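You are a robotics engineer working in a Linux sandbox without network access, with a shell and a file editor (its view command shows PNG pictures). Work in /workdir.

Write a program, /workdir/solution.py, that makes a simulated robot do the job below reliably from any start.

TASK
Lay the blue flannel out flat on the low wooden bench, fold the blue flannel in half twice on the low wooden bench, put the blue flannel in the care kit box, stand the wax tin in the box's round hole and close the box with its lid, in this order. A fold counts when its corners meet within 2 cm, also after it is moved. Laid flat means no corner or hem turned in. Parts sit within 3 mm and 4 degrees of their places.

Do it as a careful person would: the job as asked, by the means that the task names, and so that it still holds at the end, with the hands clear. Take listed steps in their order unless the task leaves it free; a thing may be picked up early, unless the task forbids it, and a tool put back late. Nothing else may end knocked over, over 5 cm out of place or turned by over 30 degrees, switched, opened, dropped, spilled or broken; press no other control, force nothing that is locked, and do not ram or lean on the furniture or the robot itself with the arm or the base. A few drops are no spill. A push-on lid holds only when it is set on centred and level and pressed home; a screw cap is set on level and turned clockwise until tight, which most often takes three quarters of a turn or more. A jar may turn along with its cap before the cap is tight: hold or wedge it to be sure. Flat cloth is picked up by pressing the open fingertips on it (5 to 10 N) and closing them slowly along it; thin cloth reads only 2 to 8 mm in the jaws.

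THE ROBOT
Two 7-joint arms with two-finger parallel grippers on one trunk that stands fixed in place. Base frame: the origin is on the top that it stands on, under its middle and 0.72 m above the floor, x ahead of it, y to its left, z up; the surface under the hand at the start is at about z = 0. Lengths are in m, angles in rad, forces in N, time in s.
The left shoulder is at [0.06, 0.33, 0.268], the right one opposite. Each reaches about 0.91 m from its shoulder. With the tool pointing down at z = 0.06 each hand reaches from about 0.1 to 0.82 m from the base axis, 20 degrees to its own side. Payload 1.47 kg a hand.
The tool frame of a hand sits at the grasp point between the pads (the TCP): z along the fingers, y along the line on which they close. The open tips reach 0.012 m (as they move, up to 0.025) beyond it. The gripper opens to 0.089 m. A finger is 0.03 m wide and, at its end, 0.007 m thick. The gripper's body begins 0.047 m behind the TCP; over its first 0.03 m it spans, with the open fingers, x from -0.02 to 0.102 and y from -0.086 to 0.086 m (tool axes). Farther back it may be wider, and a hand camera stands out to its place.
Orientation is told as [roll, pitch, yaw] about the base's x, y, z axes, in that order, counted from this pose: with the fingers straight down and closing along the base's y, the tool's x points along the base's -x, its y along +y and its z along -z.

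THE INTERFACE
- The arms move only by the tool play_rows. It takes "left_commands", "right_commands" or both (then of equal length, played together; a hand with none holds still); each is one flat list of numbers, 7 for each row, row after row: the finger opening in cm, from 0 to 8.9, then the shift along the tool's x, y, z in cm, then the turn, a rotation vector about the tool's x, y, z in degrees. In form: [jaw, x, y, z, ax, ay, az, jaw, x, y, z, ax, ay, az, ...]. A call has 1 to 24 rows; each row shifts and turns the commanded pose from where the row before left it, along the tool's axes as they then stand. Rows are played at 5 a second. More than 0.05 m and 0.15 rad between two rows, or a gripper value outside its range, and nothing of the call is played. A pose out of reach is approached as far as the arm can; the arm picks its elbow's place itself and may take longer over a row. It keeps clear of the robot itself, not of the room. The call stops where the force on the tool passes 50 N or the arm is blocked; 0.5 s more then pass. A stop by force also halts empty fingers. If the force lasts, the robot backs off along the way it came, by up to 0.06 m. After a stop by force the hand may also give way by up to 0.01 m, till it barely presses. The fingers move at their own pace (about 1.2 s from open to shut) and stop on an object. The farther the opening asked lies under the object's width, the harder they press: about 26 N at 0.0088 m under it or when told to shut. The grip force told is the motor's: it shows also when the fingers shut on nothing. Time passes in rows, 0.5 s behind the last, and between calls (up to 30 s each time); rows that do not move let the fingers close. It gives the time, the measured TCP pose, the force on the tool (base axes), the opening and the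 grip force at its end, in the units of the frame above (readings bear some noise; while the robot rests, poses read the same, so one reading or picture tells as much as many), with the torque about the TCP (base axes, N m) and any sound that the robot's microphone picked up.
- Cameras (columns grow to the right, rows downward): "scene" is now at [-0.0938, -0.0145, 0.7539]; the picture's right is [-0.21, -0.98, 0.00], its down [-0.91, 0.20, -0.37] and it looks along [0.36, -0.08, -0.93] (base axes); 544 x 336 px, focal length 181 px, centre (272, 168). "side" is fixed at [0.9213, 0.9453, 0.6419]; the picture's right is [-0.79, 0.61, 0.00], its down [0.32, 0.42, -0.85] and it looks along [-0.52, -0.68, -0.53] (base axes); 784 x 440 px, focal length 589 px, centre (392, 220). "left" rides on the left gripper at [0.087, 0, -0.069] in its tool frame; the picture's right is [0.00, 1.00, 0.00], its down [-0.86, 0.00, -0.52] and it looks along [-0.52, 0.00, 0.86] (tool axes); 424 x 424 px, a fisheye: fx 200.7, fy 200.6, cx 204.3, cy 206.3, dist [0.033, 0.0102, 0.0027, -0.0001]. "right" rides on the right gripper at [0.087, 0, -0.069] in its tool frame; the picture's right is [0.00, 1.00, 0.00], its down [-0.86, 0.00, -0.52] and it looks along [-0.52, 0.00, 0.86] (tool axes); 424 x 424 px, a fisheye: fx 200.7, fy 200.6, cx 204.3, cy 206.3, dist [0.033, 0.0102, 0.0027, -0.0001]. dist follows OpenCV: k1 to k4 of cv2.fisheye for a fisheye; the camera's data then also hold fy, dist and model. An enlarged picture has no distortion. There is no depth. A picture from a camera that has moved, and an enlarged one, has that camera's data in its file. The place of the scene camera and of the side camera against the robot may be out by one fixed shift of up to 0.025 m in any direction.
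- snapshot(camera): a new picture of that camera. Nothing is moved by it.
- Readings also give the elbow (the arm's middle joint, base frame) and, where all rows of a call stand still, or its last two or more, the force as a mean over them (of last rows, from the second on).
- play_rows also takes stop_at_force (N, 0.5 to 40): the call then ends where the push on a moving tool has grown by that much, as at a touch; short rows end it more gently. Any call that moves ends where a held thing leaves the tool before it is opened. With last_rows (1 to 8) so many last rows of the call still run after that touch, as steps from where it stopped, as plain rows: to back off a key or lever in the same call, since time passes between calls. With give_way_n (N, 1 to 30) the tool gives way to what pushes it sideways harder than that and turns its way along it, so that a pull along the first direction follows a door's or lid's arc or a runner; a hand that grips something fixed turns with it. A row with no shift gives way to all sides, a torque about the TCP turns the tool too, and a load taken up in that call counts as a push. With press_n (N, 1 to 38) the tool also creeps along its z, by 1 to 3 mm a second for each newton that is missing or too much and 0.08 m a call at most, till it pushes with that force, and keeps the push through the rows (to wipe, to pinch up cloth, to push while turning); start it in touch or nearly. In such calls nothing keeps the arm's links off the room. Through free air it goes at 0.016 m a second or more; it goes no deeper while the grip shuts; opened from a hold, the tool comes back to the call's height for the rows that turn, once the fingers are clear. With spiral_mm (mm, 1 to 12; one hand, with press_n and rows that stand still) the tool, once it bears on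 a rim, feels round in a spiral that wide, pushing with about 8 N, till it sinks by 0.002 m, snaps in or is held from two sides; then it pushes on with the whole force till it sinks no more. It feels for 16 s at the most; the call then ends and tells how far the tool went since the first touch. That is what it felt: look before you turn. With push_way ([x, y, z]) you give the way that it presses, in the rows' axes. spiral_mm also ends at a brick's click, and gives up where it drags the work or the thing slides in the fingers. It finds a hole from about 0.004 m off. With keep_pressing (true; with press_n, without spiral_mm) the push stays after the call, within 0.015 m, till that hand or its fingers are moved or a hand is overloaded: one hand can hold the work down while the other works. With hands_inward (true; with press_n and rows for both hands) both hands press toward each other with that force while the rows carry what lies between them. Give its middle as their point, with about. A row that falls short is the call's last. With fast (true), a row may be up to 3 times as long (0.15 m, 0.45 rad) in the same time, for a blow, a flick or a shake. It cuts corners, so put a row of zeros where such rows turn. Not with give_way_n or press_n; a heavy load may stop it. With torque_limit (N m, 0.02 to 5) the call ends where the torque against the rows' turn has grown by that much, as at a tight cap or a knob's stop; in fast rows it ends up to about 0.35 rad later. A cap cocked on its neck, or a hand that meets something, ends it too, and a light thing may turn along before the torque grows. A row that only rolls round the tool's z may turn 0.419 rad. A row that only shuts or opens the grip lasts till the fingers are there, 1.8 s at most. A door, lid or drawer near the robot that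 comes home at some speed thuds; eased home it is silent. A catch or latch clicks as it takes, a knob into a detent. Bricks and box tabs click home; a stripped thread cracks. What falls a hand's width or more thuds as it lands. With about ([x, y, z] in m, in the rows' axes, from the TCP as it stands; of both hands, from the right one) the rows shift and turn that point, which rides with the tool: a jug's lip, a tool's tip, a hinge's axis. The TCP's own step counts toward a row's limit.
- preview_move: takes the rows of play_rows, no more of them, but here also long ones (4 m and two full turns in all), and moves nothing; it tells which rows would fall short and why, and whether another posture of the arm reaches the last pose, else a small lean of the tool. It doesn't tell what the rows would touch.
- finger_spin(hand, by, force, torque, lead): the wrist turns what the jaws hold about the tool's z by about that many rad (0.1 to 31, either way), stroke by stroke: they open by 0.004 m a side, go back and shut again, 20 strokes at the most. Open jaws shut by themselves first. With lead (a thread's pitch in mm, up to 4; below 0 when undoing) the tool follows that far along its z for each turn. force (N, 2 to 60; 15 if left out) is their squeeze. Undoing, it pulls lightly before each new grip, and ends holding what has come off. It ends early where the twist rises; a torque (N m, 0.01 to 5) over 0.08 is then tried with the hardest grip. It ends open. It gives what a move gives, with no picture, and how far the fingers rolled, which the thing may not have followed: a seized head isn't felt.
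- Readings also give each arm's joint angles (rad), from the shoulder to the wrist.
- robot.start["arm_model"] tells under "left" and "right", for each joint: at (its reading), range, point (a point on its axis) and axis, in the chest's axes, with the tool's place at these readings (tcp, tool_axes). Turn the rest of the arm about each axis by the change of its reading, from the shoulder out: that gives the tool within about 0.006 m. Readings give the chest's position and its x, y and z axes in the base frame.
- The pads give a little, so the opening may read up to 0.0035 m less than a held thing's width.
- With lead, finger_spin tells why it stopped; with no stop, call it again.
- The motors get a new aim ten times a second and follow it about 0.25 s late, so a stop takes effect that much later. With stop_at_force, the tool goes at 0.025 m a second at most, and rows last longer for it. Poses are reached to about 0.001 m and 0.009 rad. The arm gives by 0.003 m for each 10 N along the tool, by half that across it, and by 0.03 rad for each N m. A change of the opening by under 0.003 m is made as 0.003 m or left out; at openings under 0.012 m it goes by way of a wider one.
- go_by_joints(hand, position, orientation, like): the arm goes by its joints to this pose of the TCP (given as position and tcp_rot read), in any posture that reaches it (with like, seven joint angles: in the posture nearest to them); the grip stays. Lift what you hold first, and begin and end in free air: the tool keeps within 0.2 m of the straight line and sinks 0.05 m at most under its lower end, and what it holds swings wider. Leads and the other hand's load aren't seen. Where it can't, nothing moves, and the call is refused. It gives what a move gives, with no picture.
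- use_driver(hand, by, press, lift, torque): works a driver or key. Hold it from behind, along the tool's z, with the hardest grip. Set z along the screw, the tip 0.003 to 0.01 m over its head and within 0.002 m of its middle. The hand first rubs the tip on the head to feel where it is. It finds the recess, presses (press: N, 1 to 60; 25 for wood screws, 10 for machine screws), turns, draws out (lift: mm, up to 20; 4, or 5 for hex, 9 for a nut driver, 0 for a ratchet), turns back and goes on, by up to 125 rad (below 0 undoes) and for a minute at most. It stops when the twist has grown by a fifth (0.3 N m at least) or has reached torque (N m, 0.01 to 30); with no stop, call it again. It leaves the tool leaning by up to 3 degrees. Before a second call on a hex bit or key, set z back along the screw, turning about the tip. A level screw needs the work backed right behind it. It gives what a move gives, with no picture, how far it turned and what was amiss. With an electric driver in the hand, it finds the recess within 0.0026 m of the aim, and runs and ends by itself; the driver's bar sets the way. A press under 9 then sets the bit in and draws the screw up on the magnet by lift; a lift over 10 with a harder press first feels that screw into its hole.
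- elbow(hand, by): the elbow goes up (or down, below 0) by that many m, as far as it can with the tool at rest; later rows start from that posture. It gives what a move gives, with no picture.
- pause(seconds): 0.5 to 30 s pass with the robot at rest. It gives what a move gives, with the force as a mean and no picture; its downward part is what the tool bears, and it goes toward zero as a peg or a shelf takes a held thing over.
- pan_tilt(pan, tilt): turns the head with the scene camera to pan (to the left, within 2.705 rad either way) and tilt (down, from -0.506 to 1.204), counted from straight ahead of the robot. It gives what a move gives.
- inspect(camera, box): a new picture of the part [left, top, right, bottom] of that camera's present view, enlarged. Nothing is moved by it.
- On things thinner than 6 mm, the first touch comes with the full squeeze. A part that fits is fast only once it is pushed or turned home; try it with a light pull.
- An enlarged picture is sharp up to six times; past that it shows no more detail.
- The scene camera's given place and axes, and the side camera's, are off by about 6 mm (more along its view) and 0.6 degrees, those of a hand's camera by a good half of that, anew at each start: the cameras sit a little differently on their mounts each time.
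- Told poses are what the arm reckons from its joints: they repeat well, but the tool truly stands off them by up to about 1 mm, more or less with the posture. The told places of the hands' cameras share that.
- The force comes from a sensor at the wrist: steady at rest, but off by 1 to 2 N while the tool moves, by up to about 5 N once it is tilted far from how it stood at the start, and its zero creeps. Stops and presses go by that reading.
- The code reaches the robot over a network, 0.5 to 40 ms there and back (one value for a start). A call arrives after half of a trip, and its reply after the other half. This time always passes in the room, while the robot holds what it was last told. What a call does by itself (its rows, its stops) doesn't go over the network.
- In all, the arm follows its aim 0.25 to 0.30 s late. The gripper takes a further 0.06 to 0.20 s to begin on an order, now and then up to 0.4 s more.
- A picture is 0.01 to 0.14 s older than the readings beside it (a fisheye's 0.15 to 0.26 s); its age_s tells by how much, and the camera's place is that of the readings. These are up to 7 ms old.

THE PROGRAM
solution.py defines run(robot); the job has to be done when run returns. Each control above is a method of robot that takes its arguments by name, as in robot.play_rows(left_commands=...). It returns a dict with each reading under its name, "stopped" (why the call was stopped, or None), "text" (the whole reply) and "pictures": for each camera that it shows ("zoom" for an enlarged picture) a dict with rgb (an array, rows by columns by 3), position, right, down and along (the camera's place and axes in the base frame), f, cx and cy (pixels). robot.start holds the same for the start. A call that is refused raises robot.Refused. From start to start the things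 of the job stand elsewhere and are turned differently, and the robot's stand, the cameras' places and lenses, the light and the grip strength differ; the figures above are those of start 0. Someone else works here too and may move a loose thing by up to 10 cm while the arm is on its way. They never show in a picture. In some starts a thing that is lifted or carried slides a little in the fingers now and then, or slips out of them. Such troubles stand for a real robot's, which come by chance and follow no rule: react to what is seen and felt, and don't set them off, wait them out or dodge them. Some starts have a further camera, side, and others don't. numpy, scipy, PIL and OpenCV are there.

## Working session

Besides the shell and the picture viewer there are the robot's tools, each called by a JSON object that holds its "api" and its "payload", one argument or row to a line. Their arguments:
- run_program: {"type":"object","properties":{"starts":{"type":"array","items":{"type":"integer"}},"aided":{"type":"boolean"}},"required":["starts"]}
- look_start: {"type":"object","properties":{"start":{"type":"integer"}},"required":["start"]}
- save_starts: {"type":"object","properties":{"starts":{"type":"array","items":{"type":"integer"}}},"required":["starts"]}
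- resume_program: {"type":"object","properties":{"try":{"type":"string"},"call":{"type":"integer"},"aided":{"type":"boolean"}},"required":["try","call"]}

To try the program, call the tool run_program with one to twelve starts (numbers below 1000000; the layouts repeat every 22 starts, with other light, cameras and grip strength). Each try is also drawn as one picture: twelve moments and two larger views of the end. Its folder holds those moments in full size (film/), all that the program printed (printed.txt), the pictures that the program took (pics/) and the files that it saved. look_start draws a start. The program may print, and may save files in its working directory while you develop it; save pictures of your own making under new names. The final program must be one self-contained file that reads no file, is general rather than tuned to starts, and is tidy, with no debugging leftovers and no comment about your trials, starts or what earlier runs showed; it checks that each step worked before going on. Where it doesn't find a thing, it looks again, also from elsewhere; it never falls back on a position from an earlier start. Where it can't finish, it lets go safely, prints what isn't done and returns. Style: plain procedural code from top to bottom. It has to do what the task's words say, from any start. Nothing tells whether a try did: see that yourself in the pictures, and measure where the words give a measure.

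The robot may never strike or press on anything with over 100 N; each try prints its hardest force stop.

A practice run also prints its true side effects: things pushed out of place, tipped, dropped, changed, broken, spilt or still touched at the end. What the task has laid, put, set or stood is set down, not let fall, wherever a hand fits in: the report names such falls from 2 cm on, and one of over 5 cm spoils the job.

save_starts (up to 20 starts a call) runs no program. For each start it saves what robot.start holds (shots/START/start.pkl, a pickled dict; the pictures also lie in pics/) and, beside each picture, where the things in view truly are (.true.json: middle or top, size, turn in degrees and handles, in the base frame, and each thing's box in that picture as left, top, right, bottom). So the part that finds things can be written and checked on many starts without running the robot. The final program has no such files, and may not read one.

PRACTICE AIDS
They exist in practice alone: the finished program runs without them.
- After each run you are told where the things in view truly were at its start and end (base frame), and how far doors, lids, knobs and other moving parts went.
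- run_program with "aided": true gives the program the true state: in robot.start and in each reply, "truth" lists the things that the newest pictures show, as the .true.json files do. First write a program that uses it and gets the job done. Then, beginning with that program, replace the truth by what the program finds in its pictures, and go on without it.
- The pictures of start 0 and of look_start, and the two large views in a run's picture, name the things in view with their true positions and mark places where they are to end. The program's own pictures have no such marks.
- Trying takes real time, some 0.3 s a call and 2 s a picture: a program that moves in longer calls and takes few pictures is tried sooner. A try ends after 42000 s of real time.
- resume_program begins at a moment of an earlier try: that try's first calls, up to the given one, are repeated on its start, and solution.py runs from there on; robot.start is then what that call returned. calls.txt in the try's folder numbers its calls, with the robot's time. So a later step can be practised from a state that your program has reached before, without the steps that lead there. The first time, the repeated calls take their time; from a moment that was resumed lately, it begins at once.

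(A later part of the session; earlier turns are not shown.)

View /tmp/a.png

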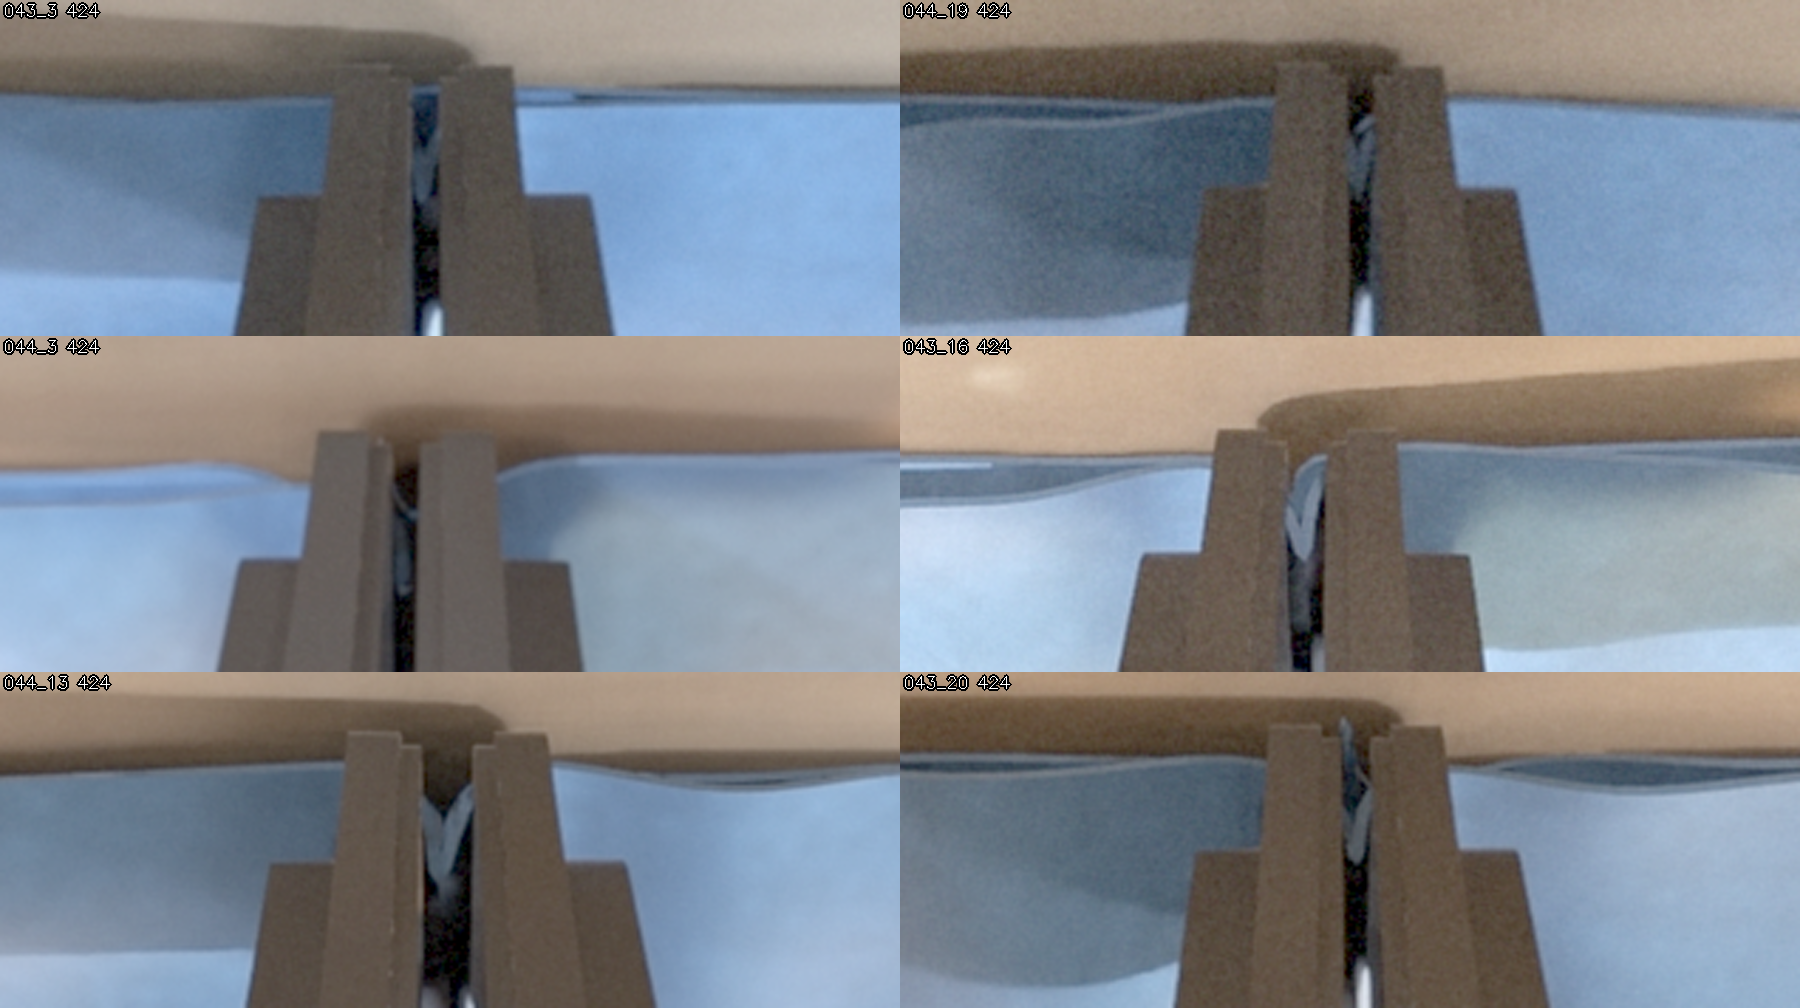

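```bash
cd /workdir && for r in 030 031 032 033 034 035 036 037 038 039; do f=$(ls runs/${r}_start*/solution.py 2>/dev/null | head -1); [ -n "$f" ] && echo "#### $r $(ls -d runs/${r}_* | wc -l)" && awk '/^def (take_double|gather|fold_second)\(/{on=1;print;next} /^def /{on=0} on && NF' $f | md5sum; done; f=$(ls runs/036_start*/solution.py | head -1); awk '/^def (take_double|gather|fold_second)\(/{on=1;print;next} /^def /{on=0} on && NF' $f; grep -n "V.update" -A2 $f | head
```

```text
#### 030 1
d41d8cd98f00b204e9800998ecf8427e  -
#### 031 1
d41d8cd98f00b204e9800998ecf8427e  -
#### 032 12
bae887a3887f3ae23f0cff9cc1d43e14  -
#### 033 12
348a7e101ac685a6f694c630a763e50e  -
#### 034 1
348a7e101ac685a6f694c630a763e50e  -
#### 035 1
348a7e101ac685a6f694c630a763e50e  -
#### 036 1
348a7e101ac685a6f694c630a763e50e  -
#### 037 12
be1be8dfa881e4f00626c19fb1eea846  -
#### 038 12
be1be8dfa881e4f00626c19fb1eea846  -
#### 039 12
d8d13b5634514753c5648ba2c5b6d7a2  -
def gather(grips, level=True):
    """Pushes the flannel up into a ridge between the fingertips."""
    come_down({hand: with_opening(grip, grip[6]) for hand, grip in grips.items()})
    rows = round(max(grip[6] for grip in grips.values()) / 0.01)
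    squeeze({hand: [with_opening(grip, jaw) for jaw in (*np.linspace(grip[6], 0.013, rows), 0)] for hand, grip in (levelled(grips) if level else grips).items()}, 7)
def take_double(grips, hem_hand):
    """Gathers both layers; a bite that is too thin holds only one, and one that is too thick is wedged and won't hold."""
    for n in V["order"]:
        opening = gather_double(grips, hem_hand, n)
        if 0.0034 < width(hem_hand) < 0.0068 and width(other(hem_hand)) > 0.003:
            return
        let_go(HANDS, opening, 7)
    raise Trouble("the fingers got a poor bite")
def fold_second(view):
    crease, hem = (edge_toward(view, sign * AT["creases"][0])[0] for sign in (1, -1))
    middle, across = (crease + hem) / 2, unit(hem - crease)
    hem_hand = "left" if second_room(middle, across) > second_room(middle, -across) else "right"
    ends = {hem_hand: hem, other(hem_hand): crease}
    STAT.append("hem %s" % hem_hand[0])
    if V["lab"]:
        return lab_gathers(view, hem_hand, across)
    fold(side_by_side(ends, unit(ends["left"] - ends["right"])), lambda grips: take_double(grips, hem_hand), 0.0034, 0.55, before_box, AT["creases"][:1])
1992:    V.update({"open": 0.07, "crease": 0.065, "gap": 0.018, "over": 0.012, "depth": 0.008, "lean": 0.35, "lean0": 0.0, "tip": 0.55, "u": 0, "box": 0, "inside": 0.032})
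1993:    V.update({"over":0.018,"depth":0.0145,"crease":0.07})
1994-    try:
1995-        view = see_flannel(0.33)
```

```bash
cd /workdir && cat src/e5.py | head -120
```

```text
V = {}
STAT = []
ORDER = XORDER

def survey(centre):
    pics = []
    y0 = angle_of(centre - SHOULDER["left"]) - 0.65
    TAG[0] = "survey"
    for k, (ahead, aside, height) in enumerate(((0.08, 0.07, 0.33), (0.05, -0.07, 0.28), (0.03, 0.07, 0.27), (0.09, -0.07, 0.33))):
        pics.append(look_down(centre, height, y0 - 0.9 * k, ahead=ahead, aside=aside))
    calibrate("left", pics, centre)
    return pics

def again_tip(hand, tip):
    TAG[0] = "again"
    yaw = measured(hand)[3]
    travel({hand: best_turn(hand, look_pose(tip["point"], 0.22, yaw, ahead=0.05, jaw=0.04), 2 * np.pi)}, rest=2)
    pic = picture(hand)
    c = np.array(truth("blue flannel")["own_corners"][tip["k"]])
    view = cloth_view(pic, c, 0.15)
    found = tips_of(view) if view else []
    near = min(found, key=lambda t: np.linalg.norm(t["point"] - c[:2])) if found else None
    log("again", hand, c, near)
    return dict(tip, point=c[:2], inward=near["inward"] if near and np.linalg.norm(near["point"] - c[:2]) < 0.015 else tip["inward"])

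def true_tips(pic, things, used):
    t = truth("blue flannel")
    view = cloth_view(pic, t["centre"])
    found = tips_of(view)
    tips = []
    for k in range(4):
        c = np.array(t["own_corners"][k])
        near = min(found, key=lambda tip: np.linalg.norm(tip["point"] - c[:2]))
        off = np.linalg.norm(near["point"] - c[:2])
        cost = off * 100 * (off > 0.006) + max(abs(near["angle"] - 88) - 10, 0) / 15 + near["creased"] * 10 + 0.3 * (k in used)
        tips.append({"k": k, "cost": cost, "point": c[:2], "inward": near["inward"] if off < 0.015 else unit(view["centre"] - c[:2])})
    log("costs", [round(t["cost"], 2) for t in tips])
    pairs = [(tips[k], tips[(k + d) % 4]) for k in range(4) for d in (1, -1)]
    pairs = [(2, 3)] if not used else [(a["k"], b["k"]) for a, b in sorted(pairs, key=lambda p: p[0]["cost"] + p[1]["cost"] - pair_room(p[0]["point"], p[1]["point"])) if pair_room(a["point"], b["point"]) > -0.03]
    for a, b in pairs:
        pair = {"left": tips[a], "right": tips[b], "body": view["centre"]}
        first = "left" if not used or tips[a]["cost"] < tips[b]["cost"] else "right"
        plan = spread_plan(pair, first, things)
        if plan[0]:
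            STAT.append("pair%d%d" % (a, b))
            return pair, first, plan
    raise Trouble("no pair")

def look(centre, height, tag):
    straighten()
    TAG[0] = tag
    pic = look_down(centre, height)
    view = cloth_view(pic, centre)
    c = corners_of(view)
    t = truth("blue flannel")
    oc = np.array(t["own_corners"])
    log(tag, "corners", c.round(4).tolist(), "sides", np.linalg.norm(c - np.roll(c, 1, 0), axis=1), "area", view["area"], view["whole"], "true", t["own_corners"], t["lies_open"], t["top_z"])
    d = np.sort(np.linalg.norm(oc[:, None] - oc[None], axis=-1)[np.triu_indices(4, 1)])
    STAT.append("%s%s o%.2f z%.0f\n" % (tag, (d * 1000).round().astype(int), t["lies_open"], t["top_z"] * 1000))
    return pic, view, c, d

def run(robot):
    ROBOT.update(robot.start, robot=robot)
    k = int(np.argmin(np.linalg.norm(np.array(ORDER) - robot.start["left_position"], axis=1)))
    V.update(pull=(0.24, 0.265)[k % 2], splay=0.78, rows=(4, 2)[k // 2 % 2], unpinch=(0, 3)[k // 6], first=[(0.03, 0.014), (0.04, 0.018), (0.05, 0.022)],
             second=[[(0.04, 0.016), (0.035, 0.02), (0.05, 0.018)][k % 3], (0.05, 0.024), (0.06, 0.03)], lean=(0, 0.4)[k // 3 % 2], two=[(0, 0.05), (-0.02, 0.05), (0, 0.07)][k % 3],
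             carry=["crease", "crease_in", "corner", "hem"][k % 4])
    log(k, V); print(k, V["pull"], V["rows"], V["unpinch"], V["second"][0], V["lean"], V["two"], V["carry"])
    try:
        inside = np.array(truth("care kit box inside")["top"][:2])
        lid = truth("maple box lid")
        things = [rectangle(inside + [-.0248, .0248], np.pi / 4, (.212, .282)), rectangle(lid["centre"], np.radians(lid["yaw"]), (.212, .282)), rectangle(truth("red wax tin")["centre"], 0, (.052, .052))]
        straighten(0.2)
        pics = survey(np.array(truth("blue flannel")["centre"][:2]))
        pic, used = pics[2], []
        for attempt in range(3):
            tips, first, plan = true_tips(pic, things, used)
            used = [tips[h]["k"] for h in HANDS]
            try:
                centre = spread(tips, first, plan)
            except Trouble as e:
                STAT.append(str(e)[:60])
                move({h: changed(measured(h), z=0.08) for h in HANDS})
                let_go(HANDS, 0.05)
                spy("lost", np.r_[plan[1], 0.03], 0.25)
                centre = np.array(truth("blue flannel")["centre"][:2])
            pic, view, c, d = look(centre, 0.39, "flat")
            if d[0] > 0.25 and truth("blue flannel")["lies_open"] > 0.85:
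                break
        else:
            raise Trouble("not flat")
        oc = np.array(truth("blue flannel")["own_corners"])[:, :2]
        smooth(c, [np.linalg.norm(c - oc[j], axis=1).argmin() for j in used], (3, 5)[k % 2], 0.025)
        pic, view, c, d = look(centre, 0.39, "smooth")
        mids = (c + np.roll(c, -1, 0)) / 2
        j = max(range(4), key=lambda j: pair_room(mids[j], mids[j - 2]))
        along = unit(mids[j] - mids[j - 2])
        way = left_of(along)
        at = fold({"left": mids[j] - 0.012 * along, "right": mids[j - 2] + 0.012 * along}, way, 0.045, V["lean"], 0.05, "f1")
        pic, view, c, d = look(at, 0.37, "fold1")
        mids = (c + np.roll(c, -1, 0)) / 2
        j = max(range(4), key=lambda j: (mids[j] - mids[j - 2]) @ way)
        across = unit(mids[j] - mids[j - 2])
        way2 = -left_of(across)
        points = {"left": c.mean(0) + V["two"][0] * across}
        at = fold(points, way2, V["two"][1], V["lean"], 0.05, "f2")
        pic, view, c, d = look(at, 0.25, "fold2")
        mids = (c + np.roll(c, -1, 0)) / 2
        mid = c.mean(0)
        final = heading(-np.pi / 4)
        if V["carry"] == "corner":
            free = np.array(truth("blue flannel")["own_corners"])[:, :2].mean(0)
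            point = c[np.linalg.norm(c - free, axis=1).argmin()]
            n, depth, held, final = unit(mid - point), 0.21, 0.028, heading(np.pi)
            grip = pose(point + n * held, 0.009, angle_of(n), 0.065)
        else:
            point = mids[((mids - mid) @ way2 * (-1 if V["carry"] == "hem" else 1)).argmax()]
            n, depth = unit(mid - point), 0.148
            outer = 0.004 if V["carry"] == "crease_in" else -0.006
```

```bash
cd /workdir && grep -E "shape|work place" runs/044_start15/log.txt | cut -c1-150; cat topv.py | head -40; python3 topv.py 4 420 044_15:207:229:249:272 044_17:157:178:221:282
```

```text
[  30.6   121] shape share 0.293 [0.1208 0.1535 0.1535 0.192 ] rect 0.179 0.191 gap 0.0085
[  44.0   175] work place [0.4  0.17] [0.7071 0.7071] room 0.007424248856668356 arms 0.030871154125160977
[  58.5   258] shape share 0.346 [0.0997 0.1657 0.1883 0.2405] rect 0.174 0.241 gap 0.0053
[  71.2   294] work place [0.4  0.17] [0.7071 0.7071] room 0.007424248856668356 arms 0.030871154125160977
[  86.3   342] shape share 0.392 [0.091  0.1885 0.2028 0.2873] rect 0.182 0.288 gap 0.0823
[  99.3   390] work place [0.48 0.09] [0.7071 0.7071] room 0.007424248856668314 arms 0.05550143885843853
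[ 132.7   648] work place [0.4  0.17] [0.7071 0.7071] room 0.007424248856668356 arms 0.030871154125160977
[ 165.0   998] work place [0.4  0.17] [0.7071 0.7071] room 0.007424248856668356 arms 0.030871154125160977
[ 207.1  1413] shape share 0.946 [0.2723 0.2741 0.2868 0.2904] rect 0.296 0.298 gap 0.0095
[ 228.8  1525] shape share 0.986 [0.2902 0.2906 0.2915 0.2922] rect 0.296 0.301 gap 0.0107
[ 249.3  1614] shape share 0.987 [0.2887 0.289  0.2915 0.2943] rect 0.297 0.300 gap 0.0101
[ 272.5  1705] shape share 0.981 [0.289  0.2893 0.2894 0.2937] rect 0.297 0.300 gap 0.0111
[ 291.5  1764] shape share 0.970 [0.2822 0.2907 0.291  0.295 ] rect 0.298 0.300 gap 0.0108
[ 312.5  1832] shape share 0.982 [0.2856 0.2905 0.2923 0.2934] rect 0.298 0.301 gap 0.0100
[ 333.9  1904] shape share 0.975 [0.2865 0.2898 0.2908 0.2933] rect 0.298 0.298 gap 0.0111
[ 345.6  1941] work place [0.48 0.09] [0.7071 0.7071] room 0.007424248856668314 arms 0.05550143885843853
[ 404.8  2472] shape share 0.983 [0.2839 0.2858 0.2916 0.2951] rect 0.296 0.298 gap 0.0103
"""topv.py cols size NNN_S:t ... : top view of the first flannel picture at or after t with true corners"""
exec(open('/workdir/dev.py').read())
ims=[]; S=int(sys.argv[2])
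for spec in sys.argv[3:]:
    d,*ts=spec.split(':'); d='runs/'+d.replace('_','_start'); ev=events(d)
    for t in ts:
        e=next(e for e in ev if e['clock']>=float(t)-.6 and e['tag']=='zoom'); p=evpic(e); oc=np.array(etruth(e,'blue flannel')['own_corners'])
        v=cloth_view(p,oc[:,:2].mean(0),0.35); c=(v['outline'].min(0)+v['outline'].max(0))/2 if v else oc[:,:2].mean(0); h=max(0.1,np.ptp(v['outline'],axis=0).max()/2+.015) if v else .23
        im=disp(top_view(p,c,h,0.002,2*h/S)[0]); im=(255*(im/255.)**0.8).astype(np.uint8)
        for k in range(4): q=dpx(c,h,oc[k],2*h/S); cv2.circle(im,q,2,(0,0,255),-1); cv2.putText(im,'%d z%.0f'%(k,1000*oc[k,2]),(q[0]+4,q[1]),0,.4,(0,255,255),1)
        ims.append(label(im,'%s %.0f'%(d[14:],e['clock'])))
n=int(sys.argv[1]); rows=[np.hstack(ims[k:k+n]) for k in range(0,len(ims),n)]; W=max(r.shape[1] for r in rows)
cv2.imwrite('/tmp/a.png',np.vstack([np.pad(r,((0,0),(0,W-r.shape[1]),(0,0))) for r in rows])); print(len(ims))
8
```

View /tmp/a.png

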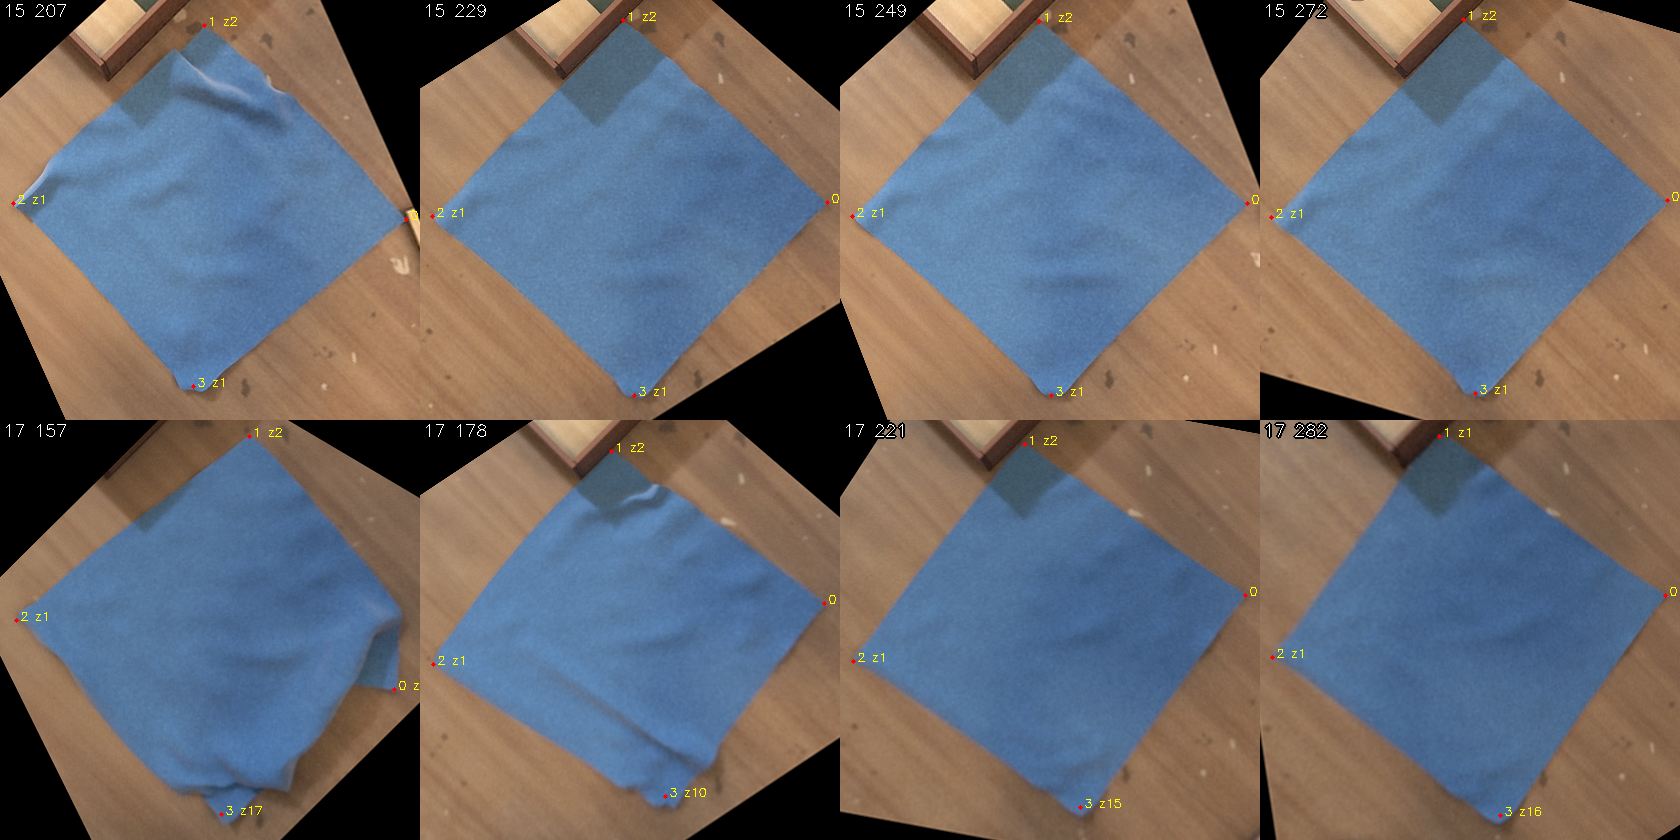

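```bash
cd /workdir && cat ed.py mock.py | head -120; grep -n "def ramp" -A3 src/*.py; grep -n "^[A-Z_, ]* = " src/rigid.py src/vis.py
```

```text
def sub(path, old, new, count=1):
    path='/workdir/src/'+path+'.py'; s=open(path).read()
    assert old in s, (path, old[:60])
    open(path,'w').write(s.replace(old,new,count))
def cut(path, start, end, new):
    path='/workdir/src/'+path+'.py'; s=open(path).read(); a=s.index(start); b=s.index(end,a) if end else len(s)
    open(path,'w').write(s[:a]+new+s[b:])
"""Kinematic stand-in for the robot with a crude renderer: lets all code paths run and checks row limits."""
import sys,pickle,numpy as np,glob,json,os,cv2
from scipy.spatial.transform import Rotation as Rot
R0=np.diag([-1.,1,-1])
rng=np.random.default_rng(0)
TEX=1+0.12*cv2.GaussianBlur(rng.normal(size=(1600,1600)),(0,0),2)*5
def H(a): return np.array([np.cos(a),np.sin(a)])
def rect(c,yaw,a,b): u,v=H(yaw)*a/2,H(yaw+np.pi/2)*b/2; return np.array([u+v,v-u,-u-v,u-v])+c[:2]
class Mock:
    class Refused(Exception): pass
    def __init__(s,i):
        s.start=pickle.load(open(f'/workdir/shots/{i}/start.pkl','rb')); th={}
        for f in glob.glob(f'/workdir/shots/{i}/pics/*.true.json'):
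            for t in json.load(open(f))['things']: th[t['name']]=t
        s.r={k:v for k,v in s.start.items() if k!='pictures'}
        s.box=np.r_[np.array(th['care kit box inside']['top'][:2])+[-.0248,.0248],np.pi/4,0]
        s.lid=np.r_[th['maple box lid']['centre'][:2],np.radians(th['maple box lid']['yaw']),0]; s.tin=np.r_[th['red wax tin']['centre'][:2],0,0]
        oc=np.array(th['blue flannel']['own_corners'])[:,:2]; d=oc[2]-oc[3]; n=np.array([d[1],-d[0]])/np.linalg.norm(d)*0.13
        s.cloth=np.array([oc[3]+n,oc[2]+n,oc[2],oc[3]]); s.own=None; s.held=None; s.cam=s.start['pictures']['left']; s.tell(); s.start['truth']=s.r['truth']; s.start['pictures']={}
    def tell(s):
        oc=np.c_[s.cloth if s.own is None else s.own,[0]*4]
        s.r['truth']=[dict(name='blue flannel',own_corners=oc.tolist(),centre=[*s.cloth.mean(0),0],top_z=.01,lies_open=.99)]+[dict(name=n,centre=[*p[:2],p[3]],yaw=np.degrees(p[2]),tilt=0) for n,p in(('care kit box',s.box),('maple box lid',s.lid),('red wax tin',s.tin))]
    def pose(s,h): return np.array(s.r[h+'_position']),Rot.from_euler('xyz',s.r[h+'_tcp_rot']).as_matrix()@R0
    def play_rows(s,fast=False,**k):
        s.r['stopped']=None
        for h in('left','right'):
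            if h+'_commands' not in k: continue
            rows=np.array(k[h+'_commands']).reshape(-1,7); assert len(rows)<=24
            p,R=s.pose(h); q=list(s.r[h+'_joint angles']); sh=np.array([.06,.33 if h=='left' else -.33]); q[2]=0
            for r in rows:
                m=3 if fast else 1
                assert np.linalg.norm(r[1:4])<=5*m and np.radians(np.linalg.norm(r[4:]))<=.15*m and 0<=r[0]<=8.9,r
                a0=np.arctan2(*(p[:2]-sh)[::-1]); dp=R@r[1:4]/100; p=p+dp;R=R@Rot.from_rotvec(r[4:],degrees=True).as_matrix()
                q[6]+=(-np.radians(r[6])-(np.arctan2(*(p[:2]-sh)[::-1])-a0))*(1 if h=='left' else -1)
                w=p-0.0*R[:,2]-0.3*R[:,2]; d=np.linalg.norm([np.linalg.norm(w[:2]-sh)-0.076,w[2]-0.321])
                if d>0.655 or abs(q[6])>3.05: print('  !! out of range',h,p.round(3),round(d,3),round(q[6],2))
                if h=='left':
                    if s.held is not None: s.held+=[dp[0],dp[1],-np.radians(r[6]),dp[2]]
                    if r[0]>0.1: s.held=None
                    elif s.held is None:
                        for t in(s.tin,s.lid):
                            if np.linalg.norm(t[:2]-p[:2])<.01 and p[2]<t[3]+.05: s.held=t
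            if k.get('stop_at_force') in (3,4) and h=='left':
                dz=(0.053 if s.held is s.lid else 0.018 if s.held is s.tin else 0.048 if s.lid[3]>0.02 else 0.037)+0.025-p[2]; p=p+[0,0,dz]
                if s.held is not None: s.held[3]+=dz
            if k.get('press_n') and p[2]<0.04: p[2]=0.0263
            s.r[h+'_position']=list(p);s.r[h+'_tcp_rot']=list(Rot.from_matrix(R@R0).as_euler('xyz'));s.r[h+'_joint angles']=q
            s.r[h+'_grip_width']=max(rows[-1,0]/100,.004) if s.held is None or h=='right' else (.051 if s.held is s.tin else .02);s.r[h+'_grasp_force']=25
        s.r['clock']+=len(rows)*.2+.5
        return dict(s.r,pictures={})
    def go_by_joints(s,hand,position,orientation,like):
        p0,R0_=s.pose(hand); s.r['stopped']=None; s.r[hand+'_joint angles']=list(like); s.r[hand+'_position']=list(position); s.r[hand+'_tcp_rot']=list(orientation); s.r['clock']+=1.5
        p,R=s.pose(hand); sh=np.array([.06,.33 if hand=='left' else -.33]); w=p-0.3*R[:,2]; d=np.linalg.norm([np.linalg.norm(w[:2]-sh)-0.076,w[2]-0.321])
        if d>0.655 or abs(like[6])>3.05: print('  !! joints out of range',hand,p.round(3),round(d,3),round(like[6],2))
        if hand=='left' and s.held is not None: s.held+=[*(p-p0)[:2],np.arctan2(R[1,0],R[0,0])-np.arctan2(R0_[1,0],R0_[0,0]),(p-p0)[2]]
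        return dict(s.r,pictures={})
    def pause(s,seconds): return dict(s.r,pictures={})
    def camera(s,h):
        p,R=s.pose(h); al=np.array([-.52,0,.854]); return dict(s.cam,position=p+R@[.087,0,-.069],right=R[:,1],along=R@al,down=R@np.cross(al,[0,1,0]))
    def render(s,c):
        eye,d=s.g['rays'](c,np.stack(np.meshgrid(np.arange(424.),np.arange(424.)),-1),np.zeros(6)); d[...,2]=np.minimum(d[...,2],-1e-3)
        at=lambda z:(eye+d*((z-eye[2])/d[...,2:]))[...,:2]
        def loc(p,z): q=at(z+p[3])-p[:2]; return q@H(p[2]),q@H(p[2]+np.pi/2)
        ij=((at(0)+.5)*1000).astype(int)%1600; im=TEX[ij[...,0],ij[...,1]][...,None]*np.array([160,120,90.])
        u,v=loc(s.box,.005); ins=(abs(u)<.106)&(abs(v)<.141); im[ins]=(65,80,65); im[ins&(v>.065)]=(130,75,55)
        u,v=loc(s.box,.015); im[(abs(u)<.106)&(abs(v-.103)<.038)&(np.hypot(u,v-.1)>.027)]=(225,185,115)
        q=at(.002); e=np.roll(s.cloth,-1,0)-s.cloth; cr=np.array([e[k,0]*(q[...,1]-s.cloth[k,1])-e[k,1]*(q[...,0]-s.cloth[k,0]) for k in range(4)])
        im[(cr>0).all(0)|(cr<0).all(0)]=(70,120,190)
        for z in np.linspace(0.005,.044,12):
            u,v=loc(s.box,z); o=np.maximum(abs(u)-.106,abs(v)-.141); im[(o<0)&(o>-.006)]=(130,75,55)
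        u,v=loc(s.tin,.032); im[np.hypot(u,v)<.026]=(150,140,135); im[np.hypot(u,v)<.0205]=(110,100,97)
        u,v=loc(s.lid,.01); im[(abs(u)<.106)&(abs(v)<.141)]=(225,185,115)
        u,v=loc(s.lid,.025); im[np.hypot(u,v)<.01]=(170,120,20)
        s.tell(); return dict(c,rgb=np.clip(cv2.GaussianBlur(im,(0,0),.7),0,255).astype(np.uint8))
    def snapshot(s,camera): p=s.render(s.camera(camera)); return dict(s.r,pictures={camera:p})
    def inspect(s,camera,box):
        assert min(box)>=0 and max(box)<=424,box
        c=s.camera(camera); _,d=s.g['rays'](c,np.array([[(box[0]+box[2])/2,(box[1]+box[3])/2]]),np.zeros(6)); al=d[0]; ri=np.cross(c['down'],al); ri/=np.linalg.norm(ri)
        p=s.render(dict(position=c['position'],along=al,right=ri,down=np.cross(al,ri),f=212/np.tan((box[2]-box[0])/400),cx=212,cy=212)); return dict(s.r,pictures={'zoom':p})
def hook(g,m):
    def after(name,f):
        o=g[name]
        def w(*a,**k): r=o(*a,**k); f(r,*a); m.tell(); return r
        g[name]=w
    AT=g['AT']; ang=g['angle_of']
    def sp(r,plan): m.cloth=rect(plan['centre'],ang(plan['along']),.296,.28)
    def st(r,*a): m.cloth=rect(m.cloth.mean(0),ang(m.cloth[0]-m.cloth[1]),.296,.296); m.cloth[[1,3]]+=(m.cloth.mean(0)-m.cloth[[1,3]])*.02;m.cloth[[0,2]]-=(m.cloth.mean(0)-m.cloth[[0,2]])*.02
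    def fo(r,grips,take,*a): m.cloth=rect(AT["flannel"],ang(AT["creases"][-1]),.148,.296 if len(AT["creases"])==1 else .15)
    def bo(r,*a): m.cloth=rect(m.box[:2]+.035*H(-np.pi/4),m.box[2],.15,.15)
    after('lay_out',sp); after('fold',fo); after('into_box',bo); after('smooth',st)
    o=g['second_corner']
    def sc(first,corner,near,bite):
        p=corner['point']; d=(near-p)/np.linalg.norm(near-p); n=np.array([-d[1],d[0]])*(1-2*corner['side'])*.12
        m.cloth=np.array([p,p+.26*d,p+.26*d+n,p+n]); m.tell(); return o(first,corner,near,bite)
    g['second_corner']=sc
if __name__=='__main__':
    for i in sys.argv[1:]:
        os.makedirs('/tmp/mock'+i,exist_ok=True);os.chdir('/tmp/mock'+i)
        if os.path.exists('log.txt'): os.remove('log.txt')
        g={};exec(compile(open('/workdir/solution.py').read(),'/workdir/solution.py','exec'),g);m=Mock(int(i));m.g=g;hook(g,m);g['run'](m);print(i,*g['STAT'])
src/rigid.py:39:def ramp(value, low, high):
src/rigid.py-40-    return np.clip((value - low) / (high - low), 0, 1).astype(np.float32)
src/rigid.py-41-
src/rigid.py-42-
src/rigid.py:5:BOX = np.array([0.212, 0.282])   # the lid has the same outline
src/rigid.py:6:RIM, WALL, INSERT, FLOOR = 0.044, 0.006, 0.015, 0.005
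src/rigid.py:7:HOLE = np.array([0.0, 0.1, INSERT - RIM])
src/rigid.py:8:LID_TOP, LID_SEATED = 0.010, 0.048
src/rigid.py:9:TIN_RADIUS, TIN_TOP, HOLE_RADIUS = 0.026, 0.032, 0.027
src/rigid.py:10:TIN_RINGS = (0.0205, TIN_RADIUS)
src/rigid.py:11:MAST_RADIUS = 0.07               # of the foot of the mast that carries the robot's head
src/rigid.py:12:YELLOW, BLUISH = np.array([-1.0, 2.0, -1.0]), np.array([-1.0, 0.0, 1.0])
src/rigid.py:13:MAPLE = YELLOW + [0, 0.25, 0]
src/rigid.py:14:BENCH = np.zeros(3)              # the logarithm of the bench's colour
src/vis.py:4:MOUNT = {"left": np.zeros(6), "right": np.zeros(6)}
```

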